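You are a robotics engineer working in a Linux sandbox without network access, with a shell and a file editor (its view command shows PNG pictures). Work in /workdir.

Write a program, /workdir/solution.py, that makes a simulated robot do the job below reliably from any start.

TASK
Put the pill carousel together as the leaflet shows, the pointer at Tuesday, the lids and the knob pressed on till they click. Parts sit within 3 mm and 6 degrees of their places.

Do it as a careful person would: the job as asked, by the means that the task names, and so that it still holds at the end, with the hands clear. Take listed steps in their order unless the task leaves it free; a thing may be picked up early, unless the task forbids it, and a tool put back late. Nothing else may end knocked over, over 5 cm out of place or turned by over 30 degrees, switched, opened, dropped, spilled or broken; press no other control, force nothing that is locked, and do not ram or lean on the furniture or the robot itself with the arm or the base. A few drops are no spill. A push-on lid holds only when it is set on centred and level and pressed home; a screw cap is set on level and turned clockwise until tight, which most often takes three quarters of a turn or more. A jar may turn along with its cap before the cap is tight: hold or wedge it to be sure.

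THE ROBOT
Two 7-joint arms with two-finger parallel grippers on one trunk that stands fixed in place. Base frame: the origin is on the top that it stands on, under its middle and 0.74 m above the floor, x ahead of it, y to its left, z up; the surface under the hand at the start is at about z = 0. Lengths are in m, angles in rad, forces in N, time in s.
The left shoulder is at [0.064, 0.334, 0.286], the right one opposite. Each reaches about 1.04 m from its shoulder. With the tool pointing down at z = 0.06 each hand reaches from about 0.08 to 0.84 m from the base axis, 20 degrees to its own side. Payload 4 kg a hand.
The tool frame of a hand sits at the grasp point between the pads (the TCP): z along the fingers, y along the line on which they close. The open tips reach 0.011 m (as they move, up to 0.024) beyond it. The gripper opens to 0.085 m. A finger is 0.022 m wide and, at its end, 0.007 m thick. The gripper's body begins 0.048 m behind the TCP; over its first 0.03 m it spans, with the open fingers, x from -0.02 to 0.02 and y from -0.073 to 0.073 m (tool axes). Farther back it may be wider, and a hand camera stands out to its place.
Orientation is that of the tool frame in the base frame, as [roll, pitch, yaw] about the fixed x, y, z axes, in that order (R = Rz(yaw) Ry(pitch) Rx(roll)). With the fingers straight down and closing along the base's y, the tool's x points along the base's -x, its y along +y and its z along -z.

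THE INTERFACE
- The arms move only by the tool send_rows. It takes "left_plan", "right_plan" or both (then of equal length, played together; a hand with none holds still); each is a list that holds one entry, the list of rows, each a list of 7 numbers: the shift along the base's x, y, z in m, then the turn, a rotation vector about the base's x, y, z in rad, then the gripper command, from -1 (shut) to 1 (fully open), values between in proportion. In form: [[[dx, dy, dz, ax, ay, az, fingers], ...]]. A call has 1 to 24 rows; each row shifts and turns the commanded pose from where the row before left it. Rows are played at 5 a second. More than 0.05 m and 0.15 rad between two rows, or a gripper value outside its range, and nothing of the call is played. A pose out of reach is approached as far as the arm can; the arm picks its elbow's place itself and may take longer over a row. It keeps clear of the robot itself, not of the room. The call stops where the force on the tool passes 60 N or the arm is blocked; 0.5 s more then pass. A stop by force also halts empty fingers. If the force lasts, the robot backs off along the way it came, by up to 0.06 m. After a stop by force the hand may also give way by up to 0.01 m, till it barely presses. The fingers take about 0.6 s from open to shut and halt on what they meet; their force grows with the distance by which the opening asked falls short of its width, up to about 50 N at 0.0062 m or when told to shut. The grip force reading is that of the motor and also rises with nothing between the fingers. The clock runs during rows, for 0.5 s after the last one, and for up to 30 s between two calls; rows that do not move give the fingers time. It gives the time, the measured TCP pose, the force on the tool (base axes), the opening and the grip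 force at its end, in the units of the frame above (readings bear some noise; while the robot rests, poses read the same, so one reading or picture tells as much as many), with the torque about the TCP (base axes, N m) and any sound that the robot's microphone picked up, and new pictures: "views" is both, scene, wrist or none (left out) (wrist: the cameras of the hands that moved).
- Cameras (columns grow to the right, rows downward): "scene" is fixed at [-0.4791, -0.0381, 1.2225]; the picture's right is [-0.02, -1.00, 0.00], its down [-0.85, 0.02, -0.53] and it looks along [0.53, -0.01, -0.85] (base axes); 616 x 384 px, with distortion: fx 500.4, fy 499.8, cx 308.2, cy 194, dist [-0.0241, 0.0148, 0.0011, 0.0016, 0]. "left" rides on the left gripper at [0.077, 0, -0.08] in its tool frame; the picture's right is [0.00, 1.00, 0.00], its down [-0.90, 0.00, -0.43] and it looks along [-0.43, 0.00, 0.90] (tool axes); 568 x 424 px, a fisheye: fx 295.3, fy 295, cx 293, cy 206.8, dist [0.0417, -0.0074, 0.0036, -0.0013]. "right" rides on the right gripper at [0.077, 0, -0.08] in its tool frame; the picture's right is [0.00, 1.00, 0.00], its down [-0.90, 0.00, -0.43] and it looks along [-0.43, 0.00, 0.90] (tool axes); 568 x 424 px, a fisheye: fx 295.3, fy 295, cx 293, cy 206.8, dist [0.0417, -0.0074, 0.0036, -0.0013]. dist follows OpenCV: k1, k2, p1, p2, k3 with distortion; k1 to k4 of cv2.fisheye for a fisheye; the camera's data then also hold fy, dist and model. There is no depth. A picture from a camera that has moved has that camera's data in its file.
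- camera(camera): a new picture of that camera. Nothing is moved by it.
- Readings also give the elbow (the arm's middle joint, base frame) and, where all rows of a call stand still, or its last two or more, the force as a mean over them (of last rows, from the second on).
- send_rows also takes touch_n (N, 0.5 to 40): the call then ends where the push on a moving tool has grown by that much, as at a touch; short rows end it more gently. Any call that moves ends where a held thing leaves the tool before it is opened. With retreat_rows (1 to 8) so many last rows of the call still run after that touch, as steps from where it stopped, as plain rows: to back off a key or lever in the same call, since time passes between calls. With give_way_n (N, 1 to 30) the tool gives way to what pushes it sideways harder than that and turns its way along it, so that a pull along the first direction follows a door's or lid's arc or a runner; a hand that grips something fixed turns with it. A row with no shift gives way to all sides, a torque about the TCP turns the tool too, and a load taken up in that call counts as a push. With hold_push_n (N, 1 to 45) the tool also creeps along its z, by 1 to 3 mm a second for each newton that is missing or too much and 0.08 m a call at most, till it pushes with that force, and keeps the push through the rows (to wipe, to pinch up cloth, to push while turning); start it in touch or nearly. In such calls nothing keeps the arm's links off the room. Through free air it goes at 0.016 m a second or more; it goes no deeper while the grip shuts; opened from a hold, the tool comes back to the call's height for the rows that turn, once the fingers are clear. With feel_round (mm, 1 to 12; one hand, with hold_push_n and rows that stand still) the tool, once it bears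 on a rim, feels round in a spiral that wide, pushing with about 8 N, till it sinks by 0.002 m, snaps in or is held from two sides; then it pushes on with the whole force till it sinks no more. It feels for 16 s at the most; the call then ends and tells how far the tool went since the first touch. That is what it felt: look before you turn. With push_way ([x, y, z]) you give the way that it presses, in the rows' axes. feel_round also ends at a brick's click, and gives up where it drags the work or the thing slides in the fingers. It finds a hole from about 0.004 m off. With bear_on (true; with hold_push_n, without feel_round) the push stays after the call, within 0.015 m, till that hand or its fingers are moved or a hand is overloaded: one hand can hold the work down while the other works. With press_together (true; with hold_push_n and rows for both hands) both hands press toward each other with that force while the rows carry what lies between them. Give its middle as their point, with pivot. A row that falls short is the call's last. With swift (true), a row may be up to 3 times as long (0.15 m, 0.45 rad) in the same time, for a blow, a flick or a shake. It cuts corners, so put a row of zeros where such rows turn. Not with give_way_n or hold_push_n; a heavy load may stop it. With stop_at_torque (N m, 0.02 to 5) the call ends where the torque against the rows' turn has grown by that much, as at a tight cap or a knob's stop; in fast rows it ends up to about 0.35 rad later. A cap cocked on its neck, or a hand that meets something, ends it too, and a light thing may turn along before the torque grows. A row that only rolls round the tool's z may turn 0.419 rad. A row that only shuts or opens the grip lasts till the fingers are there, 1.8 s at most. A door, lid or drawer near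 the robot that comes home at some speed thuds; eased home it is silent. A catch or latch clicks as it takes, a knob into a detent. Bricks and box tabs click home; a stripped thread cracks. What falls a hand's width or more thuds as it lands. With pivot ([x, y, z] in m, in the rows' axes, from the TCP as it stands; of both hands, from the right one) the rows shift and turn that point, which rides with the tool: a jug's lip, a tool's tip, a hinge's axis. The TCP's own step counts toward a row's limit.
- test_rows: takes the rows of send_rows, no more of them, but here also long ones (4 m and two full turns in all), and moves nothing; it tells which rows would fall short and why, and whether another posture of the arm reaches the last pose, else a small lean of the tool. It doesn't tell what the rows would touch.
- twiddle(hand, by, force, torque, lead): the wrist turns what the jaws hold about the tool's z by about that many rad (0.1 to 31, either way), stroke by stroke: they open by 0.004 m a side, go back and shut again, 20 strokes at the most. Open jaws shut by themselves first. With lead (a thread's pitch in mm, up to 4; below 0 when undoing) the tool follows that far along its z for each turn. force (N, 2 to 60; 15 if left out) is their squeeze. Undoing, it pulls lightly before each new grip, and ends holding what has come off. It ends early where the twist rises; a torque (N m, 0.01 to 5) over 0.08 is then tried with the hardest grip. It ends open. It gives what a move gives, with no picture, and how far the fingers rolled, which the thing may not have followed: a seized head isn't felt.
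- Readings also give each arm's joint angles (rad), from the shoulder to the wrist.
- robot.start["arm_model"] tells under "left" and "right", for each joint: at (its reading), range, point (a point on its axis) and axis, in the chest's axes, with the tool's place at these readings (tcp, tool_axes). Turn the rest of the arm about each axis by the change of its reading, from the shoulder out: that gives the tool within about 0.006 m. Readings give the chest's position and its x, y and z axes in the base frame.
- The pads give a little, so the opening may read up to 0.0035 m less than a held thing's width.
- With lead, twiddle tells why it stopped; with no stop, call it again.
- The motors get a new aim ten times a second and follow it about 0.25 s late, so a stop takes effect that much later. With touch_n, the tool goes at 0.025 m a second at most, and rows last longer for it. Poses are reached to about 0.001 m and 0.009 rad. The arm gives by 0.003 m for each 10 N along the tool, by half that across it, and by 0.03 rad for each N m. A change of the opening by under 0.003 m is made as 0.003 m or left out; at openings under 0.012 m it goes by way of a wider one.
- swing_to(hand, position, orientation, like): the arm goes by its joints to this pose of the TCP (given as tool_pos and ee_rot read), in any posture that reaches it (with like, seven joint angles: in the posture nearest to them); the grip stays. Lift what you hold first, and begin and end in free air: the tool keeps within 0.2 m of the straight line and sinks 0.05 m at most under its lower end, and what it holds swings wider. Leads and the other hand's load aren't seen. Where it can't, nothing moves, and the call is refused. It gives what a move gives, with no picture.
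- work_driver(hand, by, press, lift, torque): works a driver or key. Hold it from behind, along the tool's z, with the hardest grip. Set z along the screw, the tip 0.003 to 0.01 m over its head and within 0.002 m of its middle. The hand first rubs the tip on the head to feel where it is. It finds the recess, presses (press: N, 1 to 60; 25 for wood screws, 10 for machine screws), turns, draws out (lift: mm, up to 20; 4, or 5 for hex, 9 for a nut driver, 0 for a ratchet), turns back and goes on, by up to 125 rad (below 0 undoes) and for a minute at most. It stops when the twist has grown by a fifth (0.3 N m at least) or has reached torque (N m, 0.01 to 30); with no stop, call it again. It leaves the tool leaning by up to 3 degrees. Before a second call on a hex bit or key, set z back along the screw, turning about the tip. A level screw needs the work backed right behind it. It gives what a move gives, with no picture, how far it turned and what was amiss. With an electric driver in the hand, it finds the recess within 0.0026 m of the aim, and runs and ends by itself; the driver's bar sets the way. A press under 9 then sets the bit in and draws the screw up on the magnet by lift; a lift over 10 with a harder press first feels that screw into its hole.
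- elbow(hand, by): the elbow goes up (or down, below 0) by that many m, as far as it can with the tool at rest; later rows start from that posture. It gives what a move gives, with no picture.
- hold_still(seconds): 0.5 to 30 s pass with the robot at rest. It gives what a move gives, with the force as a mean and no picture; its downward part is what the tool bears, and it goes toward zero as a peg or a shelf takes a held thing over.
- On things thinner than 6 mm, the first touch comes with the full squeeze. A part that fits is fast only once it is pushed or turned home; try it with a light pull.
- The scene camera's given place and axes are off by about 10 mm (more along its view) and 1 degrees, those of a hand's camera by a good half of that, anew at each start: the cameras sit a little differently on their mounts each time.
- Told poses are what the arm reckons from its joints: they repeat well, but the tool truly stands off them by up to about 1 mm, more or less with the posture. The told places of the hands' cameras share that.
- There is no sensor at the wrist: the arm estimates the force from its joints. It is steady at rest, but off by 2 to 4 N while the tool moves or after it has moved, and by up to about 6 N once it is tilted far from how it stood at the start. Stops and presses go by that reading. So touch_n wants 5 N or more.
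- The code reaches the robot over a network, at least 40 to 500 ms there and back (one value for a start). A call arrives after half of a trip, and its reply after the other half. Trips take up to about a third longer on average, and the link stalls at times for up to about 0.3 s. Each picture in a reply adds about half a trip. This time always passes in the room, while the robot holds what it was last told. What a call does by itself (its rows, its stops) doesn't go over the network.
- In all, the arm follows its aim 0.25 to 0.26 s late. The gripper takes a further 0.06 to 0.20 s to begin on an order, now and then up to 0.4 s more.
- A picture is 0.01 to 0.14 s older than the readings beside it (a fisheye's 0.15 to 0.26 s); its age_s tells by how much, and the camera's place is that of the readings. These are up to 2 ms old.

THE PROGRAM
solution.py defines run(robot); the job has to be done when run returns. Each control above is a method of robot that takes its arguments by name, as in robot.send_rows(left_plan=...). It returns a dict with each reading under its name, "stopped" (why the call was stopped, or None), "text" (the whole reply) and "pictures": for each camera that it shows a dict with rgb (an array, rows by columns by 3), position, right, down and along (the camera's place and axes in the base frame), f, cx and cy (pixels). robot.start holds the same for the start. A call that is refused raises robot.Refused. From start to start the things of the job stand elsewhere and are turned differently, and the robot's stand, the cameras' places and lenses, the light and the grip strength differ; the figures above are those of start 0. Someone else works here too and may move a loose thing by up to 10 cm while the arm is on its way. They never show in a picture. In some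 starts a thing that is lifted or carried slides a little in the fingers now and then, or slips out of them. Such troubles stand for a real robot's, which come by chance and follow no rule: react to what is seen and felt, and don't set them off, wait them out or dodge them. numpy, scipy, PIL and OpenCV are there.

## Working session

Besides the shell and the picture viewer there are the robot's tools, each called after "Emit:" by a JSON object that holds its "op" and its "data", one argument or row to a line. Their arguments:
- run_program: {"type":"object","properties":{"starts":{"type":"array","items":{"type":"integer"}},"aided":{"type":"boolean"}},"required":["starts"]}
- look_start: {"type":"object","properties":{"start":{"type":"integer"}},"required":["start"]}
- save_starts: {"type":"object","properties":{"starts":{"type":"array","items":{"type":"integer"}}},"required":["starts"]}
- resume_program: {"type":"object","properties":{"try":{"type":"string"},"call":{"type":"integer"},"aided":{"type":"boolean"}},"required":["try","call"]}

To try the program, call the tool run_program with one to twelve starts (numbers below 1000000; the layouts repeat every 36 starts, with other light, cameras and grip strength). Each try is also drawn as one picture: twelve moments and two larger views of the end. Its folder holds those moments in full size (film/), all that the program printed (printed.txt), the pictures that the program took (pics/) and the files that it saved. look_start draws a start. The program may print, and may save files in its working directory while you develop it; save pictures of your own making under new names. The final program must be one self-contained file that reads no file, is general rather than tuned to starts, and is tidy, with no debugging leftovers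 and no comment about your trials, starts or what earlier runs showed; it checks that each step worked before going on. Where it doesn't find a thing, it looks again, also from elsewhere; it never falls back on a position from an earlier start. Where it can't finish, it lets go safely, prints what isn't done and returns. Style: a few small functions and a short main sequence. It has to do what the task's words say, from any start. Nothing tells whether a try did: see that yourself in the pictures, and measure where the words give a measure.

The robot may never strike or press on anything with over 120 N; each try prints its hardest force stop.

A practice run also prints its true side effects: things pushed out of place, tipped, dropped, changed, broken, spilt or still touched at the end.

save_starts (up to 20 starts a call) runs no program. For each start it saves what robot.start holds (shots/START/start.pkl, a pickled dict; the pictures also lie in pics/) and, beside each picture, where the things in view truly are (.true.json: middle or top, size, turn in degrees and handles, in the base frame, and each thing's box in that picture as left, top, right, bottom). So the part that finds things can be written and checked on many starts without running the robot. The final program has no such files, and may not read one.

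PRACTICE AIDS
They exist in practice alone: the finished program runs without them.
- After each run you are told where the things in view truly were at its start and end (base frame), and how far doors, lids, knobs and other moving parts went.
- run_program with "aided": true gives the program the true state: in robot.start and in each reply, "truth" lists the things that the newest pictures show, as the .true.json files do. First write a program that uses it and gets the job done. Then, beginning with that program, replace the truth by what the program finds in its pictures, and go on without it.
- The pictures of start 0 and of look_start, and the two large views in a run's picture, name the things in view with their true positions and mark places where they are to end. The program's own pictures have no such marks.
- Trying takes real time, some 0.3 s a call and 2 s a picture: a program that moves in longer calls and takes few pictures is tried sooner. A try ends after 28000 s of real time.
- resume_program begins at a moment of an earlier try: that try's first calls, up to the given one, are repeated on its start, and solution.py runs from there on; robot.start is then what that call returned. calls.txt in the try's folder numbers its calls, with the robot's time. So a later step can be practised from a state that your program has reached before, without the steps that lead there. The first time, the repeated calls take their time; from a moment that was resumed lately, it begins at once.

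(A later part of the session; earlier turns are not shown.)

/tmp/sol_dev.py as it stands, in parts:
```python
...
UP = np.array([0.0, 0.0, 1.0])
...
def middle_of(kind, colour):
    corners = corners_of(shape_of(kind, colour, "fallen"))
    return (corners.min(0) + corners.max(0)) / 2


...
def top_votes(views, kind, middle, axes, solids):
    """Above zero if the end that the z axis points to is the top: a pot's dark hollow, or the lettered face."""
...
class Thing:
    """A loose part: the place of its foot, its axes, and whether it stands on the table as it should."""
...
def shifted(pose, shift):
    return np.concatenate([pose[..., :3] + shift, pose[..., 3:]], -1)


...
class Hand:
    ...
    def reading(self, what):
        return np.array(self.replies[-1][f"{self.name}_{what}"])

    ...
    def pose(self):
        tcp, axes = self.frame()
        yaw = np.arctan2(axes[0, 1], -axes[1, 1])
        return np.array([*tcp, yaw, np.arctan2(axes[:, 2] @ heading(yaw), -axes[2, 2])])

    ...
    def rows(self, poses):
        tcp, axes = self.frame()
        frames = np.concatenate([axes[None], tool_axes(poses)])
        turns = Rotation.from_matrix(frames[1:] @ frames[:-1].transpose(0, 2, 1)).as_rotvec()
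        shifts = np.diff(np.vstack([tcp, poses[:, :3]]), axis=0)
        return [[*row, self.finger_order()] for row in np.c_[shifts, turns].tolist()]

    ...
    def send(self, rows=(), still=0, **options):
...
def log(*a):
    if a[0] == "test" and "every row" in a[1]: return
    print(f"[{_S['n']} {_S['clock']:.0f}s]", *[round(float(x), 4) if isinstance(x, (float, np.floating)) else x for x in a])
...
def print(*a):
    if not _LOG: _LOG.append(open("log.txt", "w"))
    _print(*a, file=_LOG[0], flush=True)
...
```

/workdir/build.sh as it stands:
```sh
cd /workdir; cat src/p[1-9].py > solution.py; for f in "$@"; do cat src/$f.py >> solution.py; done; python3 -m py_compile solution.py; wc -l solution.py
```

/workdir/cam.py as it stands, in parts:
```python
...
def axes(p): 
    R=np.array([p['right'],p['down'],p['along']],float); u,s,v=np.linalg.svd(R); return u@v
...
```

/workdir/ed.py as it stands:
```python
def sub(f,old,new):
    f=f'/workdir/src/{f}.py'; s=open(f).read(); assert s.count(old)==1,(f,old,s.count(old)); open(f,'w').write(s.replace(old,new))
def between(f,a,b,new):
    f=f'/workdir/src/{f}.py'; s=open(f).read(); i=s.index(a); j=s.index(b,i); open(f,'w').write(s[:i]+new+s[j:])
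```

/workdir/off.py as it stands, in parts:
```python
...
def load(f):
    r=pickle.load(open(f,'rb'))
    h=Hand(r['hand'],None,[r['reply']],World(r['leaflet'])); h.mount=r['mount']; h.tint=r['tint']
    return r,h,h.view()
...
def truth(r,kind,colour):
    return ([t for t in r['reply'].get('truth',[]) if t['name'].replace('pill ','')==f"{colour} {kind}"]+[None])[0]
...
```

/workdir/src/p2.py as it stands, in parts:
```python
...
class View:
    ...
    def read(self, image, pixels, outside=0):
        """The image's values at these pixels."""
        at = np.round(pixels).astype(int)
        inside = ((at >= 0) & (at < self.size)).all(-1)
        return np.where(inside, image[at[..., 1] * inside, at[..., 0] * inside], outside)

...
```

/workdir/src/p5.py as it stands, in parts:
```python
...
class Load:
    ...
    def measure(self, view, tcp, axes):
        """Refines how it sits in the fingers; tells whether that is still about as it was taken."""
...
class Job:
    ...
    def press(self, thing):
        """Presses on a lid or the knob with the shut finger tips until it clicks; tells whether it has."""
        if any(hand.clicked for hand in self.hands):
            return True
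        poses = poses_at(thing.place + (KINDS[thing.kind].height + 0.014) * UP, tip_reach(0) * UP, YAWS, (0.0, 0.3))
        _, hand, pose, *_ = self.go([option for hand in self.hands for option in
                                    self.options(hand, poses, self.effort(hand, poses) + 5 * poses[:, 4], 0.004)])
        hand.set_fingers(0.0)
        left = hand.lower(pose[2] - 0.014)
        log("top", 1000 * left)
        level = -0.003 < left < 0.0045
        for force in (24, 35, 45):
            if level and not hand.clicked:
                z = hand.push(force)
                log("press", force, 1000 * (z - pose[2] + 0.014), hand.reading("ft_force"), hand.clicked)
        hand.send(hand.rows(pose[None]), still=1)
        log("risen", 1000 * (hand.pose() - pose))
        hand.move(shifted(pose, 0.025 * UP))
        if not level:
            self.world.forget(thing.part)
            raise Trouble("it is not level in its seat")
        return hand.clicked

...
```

```bash
cd /workdir && python3 - <<'EOF'
from ed import *
sub('p5','''        hand.send(hand.rows(pose[None]), still=1)
        log("risen", 1000 * (hand.pose() - pose))
''','''        if level and not hand.clicked:
            hand.send(hand.rows(shifted(hand.pose(), -0.003 * UP)[None]), still=2)
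            log("press", 55, hand.reading("ft_force"), hand.clicked)
        hand.send(hand.rows(pose[None]), still=1)
''')
EOF
sed -n '625,634p' runs/017_start25/calls.txt; python3 mkres.py 017_start25 631 && sh build.sh dev x
```

```text
625 868.4 s send_rows
626 870.4 s send_rows
627 871.8 s send_rows
628 873.7 s send_rows
629 875.1 s send_rows
630 876.5 s send_rows
631 878.0 s send_rows
632 878.1 s test_rows
633 879.4 s send_rows
634 880.4 s send_rows
[('column', 'grey'), ('pot', 'green'), ('pot', 'yellow'), ('pot', 'orange'), ('pot', 'red'), ('pot', 'pink'), ('pot', 'purple'), ('pot', 'blue'), ('lid', 'green'), ('lid', 'yellow'), ('lid', 'orange'), ('lid', 'red'), ('lid', 'pink'), ('lid', 'purple'), ('lid', 'blue')] 2
1566 solution.py
```

Emit:
{"op": "resume_program", "data": {
  "try": "017_start25",
  "call": 631,
  "aided": true
}}

```text
start 25: the program ran to its end; ended at 964 s after 65 calls; force stops 0; side effects: none; picture: runs/019_start25/film.png
truly, at the start (base frame, m): carousel base middle [0.332, 0.014, 0.04], turned 7.0 degrees; red pill pot middle [0.434, 0.273, 0.021], turned -25.0 degrees; orange pill pot middle [0.27, 0.247, 0.021], turned 84.0 degrees; yellow pill pot middle [0.255, 0.475, 0.021], turned -4.0 degrees; green pill pot middle [0.439, 0.456, 0.021], turned 121.0 degrees; blue pill pot middle [0.047, 0.14, 0.021], turned -61.0 degrees; purple pill pot middle [0.135, 0.15, 0.021], turned -150.0 degrees; pink pill pot middle [0.195, 0.362, 0.021], turned 74.0 degrees; grey column middle [0.456, 0.179, 0.023], turned -130.0 degrees; black pointer middle [0.452, -0.276, 0.005], turned 63.0 degrees; red lid middle [0.155, -0.229, 0.006], turned 112.0 degrees; orange lid middle [0.454, -0.154, 0.006], turned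 -28.0 degrees; yellow lid middle [0.325, -0.17, 0.006], turned -88.0 degrees; green lid middle [0.26, -0.301, 0.006], turned 86.0 degrees; blue lid middle [0.225, -0.156, 0.006], turned -2.0 degrees; purple lid middle [0.36, -0.268, 0.006], turned 36.0 degrees
truly, at the end (base frame, m): carousel base middle [0.332, 0.013, 0.04], turned 6.0 degrees; red pill pot middle [0.394, 0.035, 0.037], turned -55.0 degrees; orange pill pot middle [0.388, -0.022, 0.037], turned 84.0 degrees; yellow pill pot middle [0.34, -0.053, 0.037], turned -155.0 degrees; green pill pot middle [0.286, -0.033, 0.037], turned 60.0 degrees; blue pill pot middle [0.267, 0.021, 0.037], turned -45.0 degrees; purple pill pot middle [0.297, 0.07, 0.037], turned -165.0 degrees; pink pill pot middle [0.354, 0.076, 0.037], turned 60.0 degrees; grey column middle [0.332, 0.013, 0.039], turned -141.0 degrees; black pointer middle [0.334, -0.003, 0.067], turned -173.0 degrees; red lid middle [0.394, 0.035, 0.056], turned 128.0 degrees; orange lid middle [0.388, -0.022, 0.056], turned -13.0 degrees; yellow lid middle [0.34, -0.053, 0.056], turned -133.0 degrees; green lid middle [0.286, -0.033, 0.056], turned 177.0 degrees; blue lid middle [0.267, 0.021, 0.056], turned 14.0 degrees; purple lid middle [0.297, 0.07, 0.056], turned 80.0 degrees
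real 105 cpu 3
```

```bash
cd /workdir && sed 's/  */ /g' runs/019_start25/log.txt | cut -c1-170 | head -8; cat > t56.py <<'EOF'
exec(open('off.py').read())
import collections
R=collections.defaultdict(list)
for run in sorted(glob.glob('runs/01[5-9]*')):
    for f in sorted(glob.glob(run+'/view*.pkl')):
        r=pickle.load(open(f,'rb'))
        if r['load'] or 'loose' not in r or r['hand'] not in r['reply']['pictures']: continue
        tcp=np.array(r['reply'][r['hand']+'_tool_pos'])
        T=[Thing(p,a,q) for p,a,q,_ in r['loose'] if q[0] in ('pot','lid','pointer') and np.linalg.norm(p-tcp)<.125 and np.linalg.norm((p-tcp)[:2])<.02]
        if not T or not T[0].upright: continue
        th=T[0]; r,h,v=load(f); t=truth(r,*th.part)
        if not th.measure(v,[]): continue
        R[th.kind,bool(t and t['tilt']>90)].append((round(float(top_votes([v],th.kind,th.place+th.axes@middle_of(*th.part),th.axes,[])),2),th.colour,f[9:-4]))
for k in R: print(k,len(R[k]),sorted(R[k])[:5])
EOF
python3 t56.py
```

```text
[0 0s] ===== pointer black
[3 880s] go right 0.0071 [ 0.4207 -0.2702 0.0954 -1.0503 0. ] 0.1919
[5 883s] measure [ 0.4207 -0.2702 -0. ] [ 0. 0.0145 -0.2017] 0.33 ([0.413, -0.269, 0.005], [0.0, 0.009], 147.0, 180)
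[6 883s] go right 0.0932 [ 0.3789 -0.2285 0.2964 5.4978 0.2 ] 0.2964
black pointer: it is not where it was
[9 886s] go right 0.0952 [ 0.4199 -0.2546 0.0954 -1.7341 0. ] 0.2965
[11 890s] measure [ 0.4205 -0.2554 0. ] [ 0.0004 -0.0005 -0.0624] 0.82 ([0.413, -0.269, 0.005], [0.0, 0.009], 147.0, 180)
[14 894s] width 0.0291 0.026 20.4 [-0.5162 -0.3171 0.0849]
('pot', False) 120 [(0.43, 'pink', 'start30/view0220l'), (0.43, 'red', 'start30/view0161l'), (0.44, 'blue', 'start19/view0236l'), (0.44, 'blue', 'start23/view0243l'), (0.44, 'blue', 'start30/view0263l')]
('lid', False) 115 [(0.44, 'blue', 'start23/view0445l'), (0.44, 'blue', 'start30/view0442l'), (0.45, 'blue', 'start10/view0420l'), (0.45, 'blue', 'start15/view0362r'), (0.45, 'blue', 'start16/view0424l')]
('pointer', False) 42 [(0.17, 'black', 'start24/view0442r'), (0.21, 'black', 'start24/view0448r'), (0.23, 'black', 'start33/view0506r'), (0.24, 'black', 'start33/view0500r'), (0.34, 'black', 'start12/view0397r')]
('pointer', True) 2 [(-0.47, 'black', 'start25/view0011r'), (-0.44, 'black', 'start25/view0646r')]
```

```bash
cd /workdir; ls; wc -l src/*; cat build.sh
```

```text
__pycache__
body.py
build.sh
cal5.pkl
cam.py
ed.py
geo.py
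held.pkl
hsv.pkl
lib0.py
mkres.py
off.py
pics
ptrviews.pkl
runs
shots
show.py
solution.py
src
src_v1
src_v2
src_v3
start0
sumlog.py
t1.py
t10.py
t11.py
t12.py
t13.py
t14.py
t15.py
t16.py
t17.py
t18.py
t19.py
t2.py
t20.py
t21.py
t22.py
t23.py
t24.py
t25.py
t26.py
t27.py
t28.py
t29.py
t3.py
t30.py
t31.py
t32.py
t33.py
t34.py
t35.py
t36.py
t37.py
t38.py
t39.py
t4.py
t40.py
t41.py
t42.py
t43.py
t44.py
t45.py
t46.py
t47.py
t48.py
t49.py
t5.py
t50.py
t51.py
t52.py
t53.py
t54.py
t55.py
t56.py
t6.py
t7.py
t8.py
t9.py
v
   63 src/dev.py
   29 src/exp.py
   12 src/exp2.py
  145 src/p1.py
  213 src/p2.py
  351 src/p3.py
  264 src/p4.py
  512 src/p5.py
   18 src/x.py
   18 src/x1.py
 1625 total
cd /workdir; cat src/p[1-9].py > solution.py; for f in "$@"; do cat src/$f.py >> solution.py; done; python3 -m py_compile solution.py; wc -l solution.py
```

```bash
cd /workdir; cat src/p1*; cat src/p2*
```

```text
"""Puts the pill carousel together: column, pots, lids, pointer and knob.

The hand cameras find the parts by colour and measure them by fitting their known
outlines. Each part is measured again in the fingers, in one picture with its seat,
and then set in by feel. Lengths are in m, angles in rad, all in the base frame.
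"""
import contextlib
import copy
import itertools
import re
from collections import namedtuple

import cv2
import numpy as np
from scipy.optimize import least_squares
from scipy.spatial.transform import Rotation

# ------------------------------------------------------------------ the kit

DAYS = ("yellow", "green", "blue", "purple", "pink", "red", "orange")  # clockwise from Tuesday
LEAFLET_ORDER = ("green", "yellow", "orange", "red", "pink", "purple", "blue")
HUES = {"red": (4, 7, 0.3), "orange": (21, 10, 0.32), "yellow": (47, 16, 0.32), "green": (120, 22, 0.3),
        "blue": (220, 22, 0.24), "purple": (273, 26, 0.16), "pink": (337, 20, 0.24)}  # middle, half width, least saturation
SHADES = {"red": 1.12, "orange": 1.28, "yellow": 1.35, "green": 0.82, "blue": 1.01, "purple": 0.82, "pink": 1.25,
          "grey": 0.68, "black": 0.35, "white": 1.4}  # brightness of a level face against the table's
DISC_RADIUS, DISC_TOP, RING_CIRCLE, RING_TOP, AXLE_TOP = 0.110, 0.016, 0.0664, 0.028, 0.081
LEAFLET_HALF, LEAFLET_BACK, LEAFLET_TOP = 0.213, 0.148, 0.267
WALL_BEHIND_LEAFLET, WALL_BESIDE_LEAFLET = 0.24, 0.72
UP = np.array([0.0, 0.0, 1.0])

Prism = namedtuple("Prism", "points normals low high colour edges behind", defaults=[()])  # behind: what may hide it
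Kind = namedtuple("Kind", "radius height seat mouth grip")
KINDS = {  # seat: height of its foot when home; mouth: where it meets its seat; grip: height of the finger tips
    "column": Kind(0.012, 0.046, DISC_TOP, AXLE_TOP, 0.022),
    "pot": Kind(0.018, 0.042, DISC_TOP, RING_TOP, 0.020),
    "lid": Kind(0.0214, 0.012, 0.050, 0.058, 0.002),
    "pointer": Kind(0.015, 0.009, 0.062, AXLE_TOP, 0.0018),
    "knob": Kind(0.0158, 0.026, 0.071, AXLE_TOP, 0.008),
}
CLICKING = ("lid", "knob")
ARROW = [(0.0122, -0.0088), (0.0284, -0.006), (0.0284, -0.012), (0.0476, 0.0),
         (0.0284, 0.012), (0.0284, 0.006), (0.0122, 0.0088)]


def heading(angle):
    return np.stack([np.cos(angle), np.sin(angle), np.zeros_like(angle)], -1)


def bearing_of(vector):
    return np.arctan2(vector[..., 1], vector[..., 0])


def unit(vector):
    return vector / (np.linalg.norm(vector, axis=-1, keepdims=True) + 1e-12)


def wrap(angle):
    return (angle + np.pi) % (2 * np.pi) - np.pi


def spin(yaw, tilt=0.0):
    """Rotation by tilt about the y axis, then by yaw about the vertical."""
    return Rotation.from_euler("yz", np.stack(np.broadcast_arrays(tilt, yaw), -1)).as_matrix()


def circle(radius, low, high, colour, edges="top side foot", centre=(0, 0), count=48):
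    """An upright cylinder, or with a negative radius a hole, and the edges of it that are looked for."""
    out = heading((np.arange(count) + 0.5) * 2 * np.pi / count)[:, :2]
    return Prism(centre + radius * out, out, low, high, colour, edges)


def face(radius, z, edges="top"):
    """The rim of a flat face that is brighter than what lies beside it."""
    return circle(radius, z, z, "bright", edges, count=24)


def polygon(corners, low, high, colour):
    points, normals = [], []
    for a, b in zip(np.array(corners), np.array(corners[1:])):
        length = np.linalg.norm(b - a)
        along = np.arange(0.0015, length - 0.001, 0.0015) / length
        points += [a + t * (b - a) for t in along]
        normals += [np.array([b[1] - a[1], a[0] - b[0]]) / length] * len(along)
    return Prism(np.array(points), np.array(normals), low, high, colour, "top foot")


def ring_offset(colour, yaw=0.0):
    """From the base's middle to a ring, when Tuesday lies in the direction yaw."""
    return RING_CIRCLE * heading(yaw - DAYS.index(colour) * 2 * np.pi / 7)


def shape_of(kind, colour, state="standing"):
    """What shows well of a standing, held or fallen part, as upright prisms with the origin under its middle."""
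    radius, height = KINDS[kind][:2]
    body = circle(radius, 0, height, colour)
    if kind == "pointer":
        return [body._replace(points=body.points[4:-4], normals=body.normals[4:-4]), polygon(ARROW, 0, height, colour)]
    if kind == "knob" and state == "fallen":
        pieces = [circle(0.016, 0.014, height, colour), circle(0.011, 0, 0.014, colour, "side foot"), face(0.016, height),
                  face(0.016, 0.014, "foot"), face(0.011, 0, "foot"), face(-0.0053, 0, "foot")]
        return [piece._replace(behind=[(0, 0, 0.015, 0.015, 0.025), (0, 0, 0.01, 0.001, 0.015)]) for piece in pieces]
    if kind == "knob":
        rims = [circle(0.015, 0.012, height, colour, "top"), circle(0.0109, 0, 0.012, colour, "foot")]
        return [body._replace(low=height, edges="top")] if state == "standing" else rims
    if kind == "column":
        body = body._replace(colour="dim") if state == "fallen" else body
        return [body, face(-0.0054, height), face(-0.0054, 0, "foot")]
    if kind == "lid" or state == "fallen":
        return [body]
    return [body._replace(edges="top side"), circle(-0.0157, 0, height, "bright", "top")]


def base_shape(fitted=()):
    """The disc with its rings, and the lids that are on."""
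    shape = [circle(DISC_RADIUS, 0, DISC_TOP, "white", "top foot", count=120)]
    for day in DAYS:
        centre, filled, lid = ring_offset(day)[:2], ("pot", day) in fitted, KINDS["lid"]
        shape.append(circle(0.0221, DISC_TOP, RING_TOP, day, "foot" if filled else "top foot", centre, 36))
        if not filled:
            shape.append(circle(-0.0191, DISC_TOP, RING_TOP, day, "top foot", centre, 36))
        if ("lid", day) in fitted:
            shape.append(circle(lid.radius, lid.seat, lid.seat + lid.height, day, "top", centre, 36))
    return shape


def corners_of(shape):
    return np.vstack([np.c_[p.points, np.full(len(p.points), z)] for p in shape for z in (p.low, p.high)])


def middle_of(kind, colour):
    corners = corners_of(shape_of(kind, colour, "fallen"))
    return (corners.min(0) + corners.max(0)) / 2


def cylinder_round(points):
    """The upright cylinder (x, y, radius, low, high) that encloses these points."""
    (x, y), radius = cv2.minEnclosingCircle(np.float32(1000 * points[:, :2]))
    return x / 1000, y / 1000, radius / 1000, points[:, 2].min(), points[:, 2].max()


def tip_reach(opening):
    """How far the finger tips reach beyond the TCP."""
    return np.sqrt(0.055 ** 2 - (opening / 2 - 0.007) ** 2) - 0.031


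# ------------------------------------------------------------------ seeing

TABLE_RGB = np.float32([0.88, 1.0, 0.85])


def ramp(value, zero, one):
    return np.clip((value - zero) / (one - zero), 0, 1)


def likeness(rgb, colour, around):
    """From 0 to 1: how much balanced pixels look like the named colour, where it is this bright around them."""
    flat = np.ascontiguousarray(rgb, np.float32).reshape(-1, 1, 3)
    hue, saturation, value = np.moveaxis(cv2.cvtColor(flat, cv2.COLOR_RGB2HSV).reshape(rgb.shape), -1, 0)
    if colour in HUES:
        middle, half, least = HUES[colour]
        vivid = ramp(saturation, least - 0.07, least + 0.07) * ramp(saturation * value, 0.02, 0.06)
        return ramp(abs((hue - middle + 180) % 360 - 180), half + 3, half - 3) * vivid
    if colour == "bright":
        return ramp(value / (value.max(-1, keepdims=True) + 0.01), 0.45, 0.8)
    if colour == "dim":
        cool = ramp((rgb[..., 2] - (rgb[..., 0] + rgb[..., 1]) / 2) / (value + 0.02), -0.05, 0)
        return ramp(value / (around + 0.01) - 0.3 * cool, 0.75, 0.6) * ramp(saturation, 0.3, 0.22) * (0.6 + 0.4 * cool)
    green = (rgb[..., 1] - (rgb[..., 0] + rgb[..., 2]) / 2) / (value + 0.02)
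    if colour == "table":
        return ramp(green, 0.06, 0.10) * ramp(saturation, 0.36, 0.28) * ramp(value, 0.3, 0.4)
    neutral = ramp(green, 0.10, 0.06) * ramp(saturation, 0.3, 0.2)
    if colour == "black":  # glare turns it grey
        return np.maximum(ramp(value, 0.65, 0.45) * ramp(saturation * value, 0.13, 0.08), neutral * ramp(value, 1.2, 0.8) / 2)
    return neutral * (ramp(value, 1.2, 0.9) * ramp(value, 0.1, 0.2) if colour == "grey" else ramp(value, 0.5, 0.8))


class View:
    """A picture with its camera. Its colours are balanced on the table's."""

    def __init__(self, picture, tint=None, mount=np.zeros(6)):
        self.picture = picture
        self.remount(mount)
        raw = picture["rgb"].astype(np.float32)
        self.size = np.array(raw.shape[1::-1])
        self.tint, level = self.table_colour(cv2.blur(raw, (5, 5))[2::4, 2::4].reshape(-1, 3) + 0.5, tint)
        self.rgb = raw / np.float32(self.tint * level) * TABLE_RGB
        self.smooth = cv2.GaussianBlur(self.rgb, (0, 0), 1.0)
        self.around = cv2.morphologyEx(self.smooth.max(2), cv2.MORPH_CLOSE, np.ones((51, 51), np.uint8))
        self.gripper = np.zeros(raw.shape[:2], np.uint8)
        self.masks = {}
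        _, regions, stats, _ = cv2.connectedComponentsWithStats(cv2.erode(self.mask("table"), None, iterations=3))
        wide = np.r_[False, stats[1:, cv2.CC_STAT_AREA] > 8000]
        self.table = cv2.dilate(np.uint8(wide[regions]), None, iterations=4) & self.mask("table") > 0
        self.masks = {}

    def remount(self, mount):
        """Corrects the camera's told place by a shift and a turn in its own axes."""
        u, _, v = np.linalg.svd([self.picture[k] for k in ("right", "down", "along")])
        self.eye = self.picture["position"] + mount[:3] @ u @ v
        self.axes = Rotation.from_rotvec(mount[3:]).as_matrix() @ u @ v
        return self

    def table_colour(self, samples, tint):
        ratios = samples / samples[:, 1:2]
        if tint is None:
            grid = np.stack(np.meshgrid(*(np.arange(2, n, 4) for n in self.size)), -1).reshape(-1, 2)
            x, y, _ = self.on_plane(grid, 0.0).T
            near = ratios[(x > 0.1) & (x < 0.55) & (abs(y) < 0.5) & (samples[:, 1] > 60)]
            greenness = -near.sum(1)
            tint = np.median(near[greenness > np.median(greenness)], 0)
        for _ in range(3):
            alike = (abs(ratios / tint - 1).max(1) < 0.04) & (samples[:, 1] > 50)
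            if alike.sum() < 200:
                return tint, 120.0
            tint = np.median(ratios[alike], 0)
        return tint, np.median(samples[alike, 1])

    def pixels(self, points):
        p, local = self.picture, (points - self.eye) @ self.axes.T
        off_axis = np.hypot(local[..., 0], local[..., 1]) + 1e-12
        if p["model"] == "fisheye":
            r, terms = np.arctan2(off_axis, local[..., 2]), p["dist"]
        else:
            r, terms = off_axis / np.maximum(local[..., 2], 1e-3), p["dist"][:2]
        r = np.minimum(r, 1.5)
        scale = r * np.polyval([*terms[::-1], 1], r * r) / off_axis
        return local[..., :2] * scale[..., None] * (p["f"], p["fy"]) + (p["cx"], p["cy"])

    def on_plane(self, pixels, height):
        p = self.picture
        lens = np.array([[p["f"], 0, p["cx"]], [0, p["fy"], p["cy"]], [0, 0, 1]])
        undo = cv2.fisheye.undistortPoints if p["model"] == "fisheye" else cv2.undistortPoints
        flat = undo(np.array(pixels, float).reshape(-1, 1, 2), lens, np.array(p["dist"], float))[:, 0]
        rays = np.c_[flat, np.ones(len(flat))] @ self.axes
        return self.eye + rays * ((height - self.eye[2]) / np.minimum(rays[:, 2], -1e-3))[:, None]

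    def mask(self, colour):
        if colour not in self.masks:
            self.masks[colour] = np.uint8((likeness(self.smooth, colour, self.around) > 0.5) & (self.gripper == 0))
        return self.masks[colour]

    def read(self, image, pixels, outside=0):
        """The image's values at these pixels."""
        at = np.round(pixels).astype(int)
        inside = ((at >= 0) & (at < self.size)).all(-1)
        return np.where(inside, image[at[..., 1] * inside, at[..., 0] * inside], outside)

    def shows(self, colour, points):
        return self.read(self.mask(colour), self.pixels(points))

    def covered_by(self, corners):
        """A mask of the pixels that a convex body covers."""
        hull = cv2.convexHull(np.round(self.pixels(corners)).astype(np.int32))
        return cv2.fillConvexPoly(np.zeros_like(self.gripper), hull, 1)

    def hide_gripper(self, tcp, axes, opening):
        tip, pad = tip_reach(opening), opening / 2
        boxes = [(0.012, (pad - 0.0005, pad + 0.0085), (tip - 0.04, tip + 0.001)),
                 (0.009, (pad + 0.005, pad + 0.018), (tip - 0.04, tip - 0.006)),
                 (0.02, (pad - 0.002, pad + 0.035), (-0.06, tip - 0.037)), (0.04, (0, 0.075), (-0.08, -0.055))]
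        for side in (-1, 1):
            for x, ys, zs in boxes:
                box = np.array([(a, side * b, c) for a in (-x, x) for b in ys for c in zs])
                self.gripper |= self.covered_by(tcp + box @ axes.T)


def outline(prism, eye):
    """Points of a prism's silhouette, with the way it runs and the way out of it."""
    flat, normals = (np.c_[a, np.zeros(len(a))] for a in prism[:2])
    facing = ((eye - flat) * normals).sum(1) > 0
    rows = []
    for edge, z, way in (("top", prism.high, 1), ("foot", prism.low, -1)):
        toward, solid = way * unit(eye - z * UP)[2], prism.high > prism.low
        rim = (facing != (toward > 0) if solid else np.full(len(flat), toward > 0.3)) & (edge in prism.edges)
        rows.append(np.hstack([flat + z * UP, np.cross(UP, normals), normals + solid * way * UP])[rim])
    for i in np.flatnonzero((facing[1:] != facing[:-1]) & ("side" in prism.edges)):
        for z in np.arange(prism.low + 0.002, prism.high - 0.001, 0.002):
            rows.append(np.r_[(flat[i] + flat[i + 1]) / 2 + z * UP, UP, normals[i]][None])
    return np.hsplit(np.vstack(rows), 3)


def hidden(points, eye, solids):
    """Which points lie behind one of the upright cylinders (x, y, radius, low, high)."""
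    solids = np.reshape(solids, (-1, 5))
    ray = (points[:, None] + unit(eye - points)[:, None] * np.arange(0, 0.12, 0.003)[:, None])[:, :, None]
    across = np.hypot(ray[..., 0] - solids[:, 0], ray[..., 1] - solids[:, 1])
    return ((across < solids[:, 2]) & (ray[..., 2] > solids[:, 3]) & (ray[..., 2] < solids[:, 4])).any((1, 2))


def find_edges(view, prism, axes, origin, reach, solids):
    """Seeks a prism's outline within reach pixels: its points, the pixels found, their normals, which count."""
    eye = (view.eye - origin) @ axes
    local, run, out = outline(prism, eye)
    points = local @ axes.T + origin
    at = view.pixels(points)
    run, out = (view.pixels(points + 1e-4 * way @ axes.T) - at for way in (run, out))
    normal = unit(run[:, ::-1] * (1, -1))
    normal *= np.sign((normal * out).sum(1, keepdims=True))
    seen = ~hidden(points, view.eye, solids) & ~hidden(local, eye, prism.behind)
    for step in (-3, 3):
        seen &= view.read(view.gripper, at + step * normal, 1) == 0
    local, at, normal = local[seen], at[seen], normal[seen]
    if not seen.any():
        return local, at, normal, np.zeros(0, bool)
    steps = np.arange(-reach - 2.5, reach + 2.6, 0.5)
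    probe = (at[:, None] + steps[:, None] * normal[:, None]).astype(np.float32)
    profile = cv2.blur(cv2.remap(view.rgb, probe, None, cv2.INTER_LINEAR, borderMode=cv2.BORDER_REPLICATE), (3, 1))
    like = likeness(profile, prism.colour, view.read(view.around, at)[:, None])
    contrast = np.linalg.norm(profile[:, 7:-3] - profile[:, 3:-7], axis=2)
    spill = 0.95 if prism.colour in HUES else 0.6
    score = np.minimum(contrast, 0.25) * like[:, :-10] * (1 - spill * like[:, 10:])
    best = (score * (1 - 0.4 * (steps[5:-5] / reach) ** 2)).argmax(1)
    weight = contrast ** 3 * (abs(np.arange(contrast.shape[1]) - best[:, None]) <= 3) + 1e-12
    shift = (weight * steps[5:-5]).sum(1) / weight.sum(1)
    return local, at + shift[:, None] * normal, normal, score.max(1) > 0.04


def fit(model, start, spread, solids=(), reaches=(20, 10, 5, 2.5)):
    """Fits outlines to pictures. model(x) lists (view, shape, axes, origin); spread is the doubt in start.

    Returns x and the share of the visible outline that then lies on an edge."""
    x = start = np.array(start, float)
    for reach in reaches:
        marks = [[np.concatenate(column) for column in
                  zip(*(find_edges(view, prism, axes, origin, reach, solids) for prism in shape))]
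                 for view, shape, axes, origin in model(x)]
        total = sum(len(mark[0]) for mark in marks)
        if sum(mark[3].sum() for mark in marks) < 12:
            return start, 0.0

        def misses(offset):
            rows = [((view.pixels(local @ axes.T + origin) - at) * normal).sum(1)[good]
                    for (view, _, axes, origin), (local, at, normal, good) in zip(model(start + offset * spread), marks)]
            return np.concatenate(rows + [0.4 * offset] * 4)

        result = least_squares(misses, (x - start) / spread, loss="cauchy", f_scale=reach / 4, max_nfev=15)
        x = start + result.x * spread
    return x, (abs(result.fun[:-4 * len(x)]) < 1).sum() / total


def find_leaflet(views):
    """Place and turn (x, y, yaw) of the leaflet: paper inside its border, table outside."""
    slope = unit(np.array([LEAFLET_BACK, 0, LEAFLET_TOP]))
    border = [((0, y, 0), -slope) for y in np.linspace(-0.19, 0.19, 12)]
    border += [(slope * s + (0, side * LEAFLET_HALF, 0), (0, side, 0))
               for s in np.linspace(0.03, 0.2, 7) for side in (-1, 1)]
    border, out = np.moveaxis(np.array(border, float), 1, 0)
    best = np.array([0.5, 0.0, 0.0])
    for step, counts in ((0.02, (10, 18, 13)), (0.007, (4, 4, 4)), (0.003, (3, 3, 3))):
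        grid = np.stack(np.meshgrid(*(np.arange(-n, n + 1) for n in counts)), -1).reshape(-1, 3)
        poses = best + grid * step * np.array([1, 1, 4])
        turns = spin(poses[:, 2]).transpose(0, 2, 1)
        inner, outer = ((border + way * 1.2 * step * out) @ turns + (poses * (1, 1, 0))[:, None] for way in (-1, 1))
        votes = sum((view.shows("white", inner) & view.shows("table", outer)).sum(1) for view in views)
        best = poses[votes >= 0.97 * votes.max()].mean(0)
    return best
```

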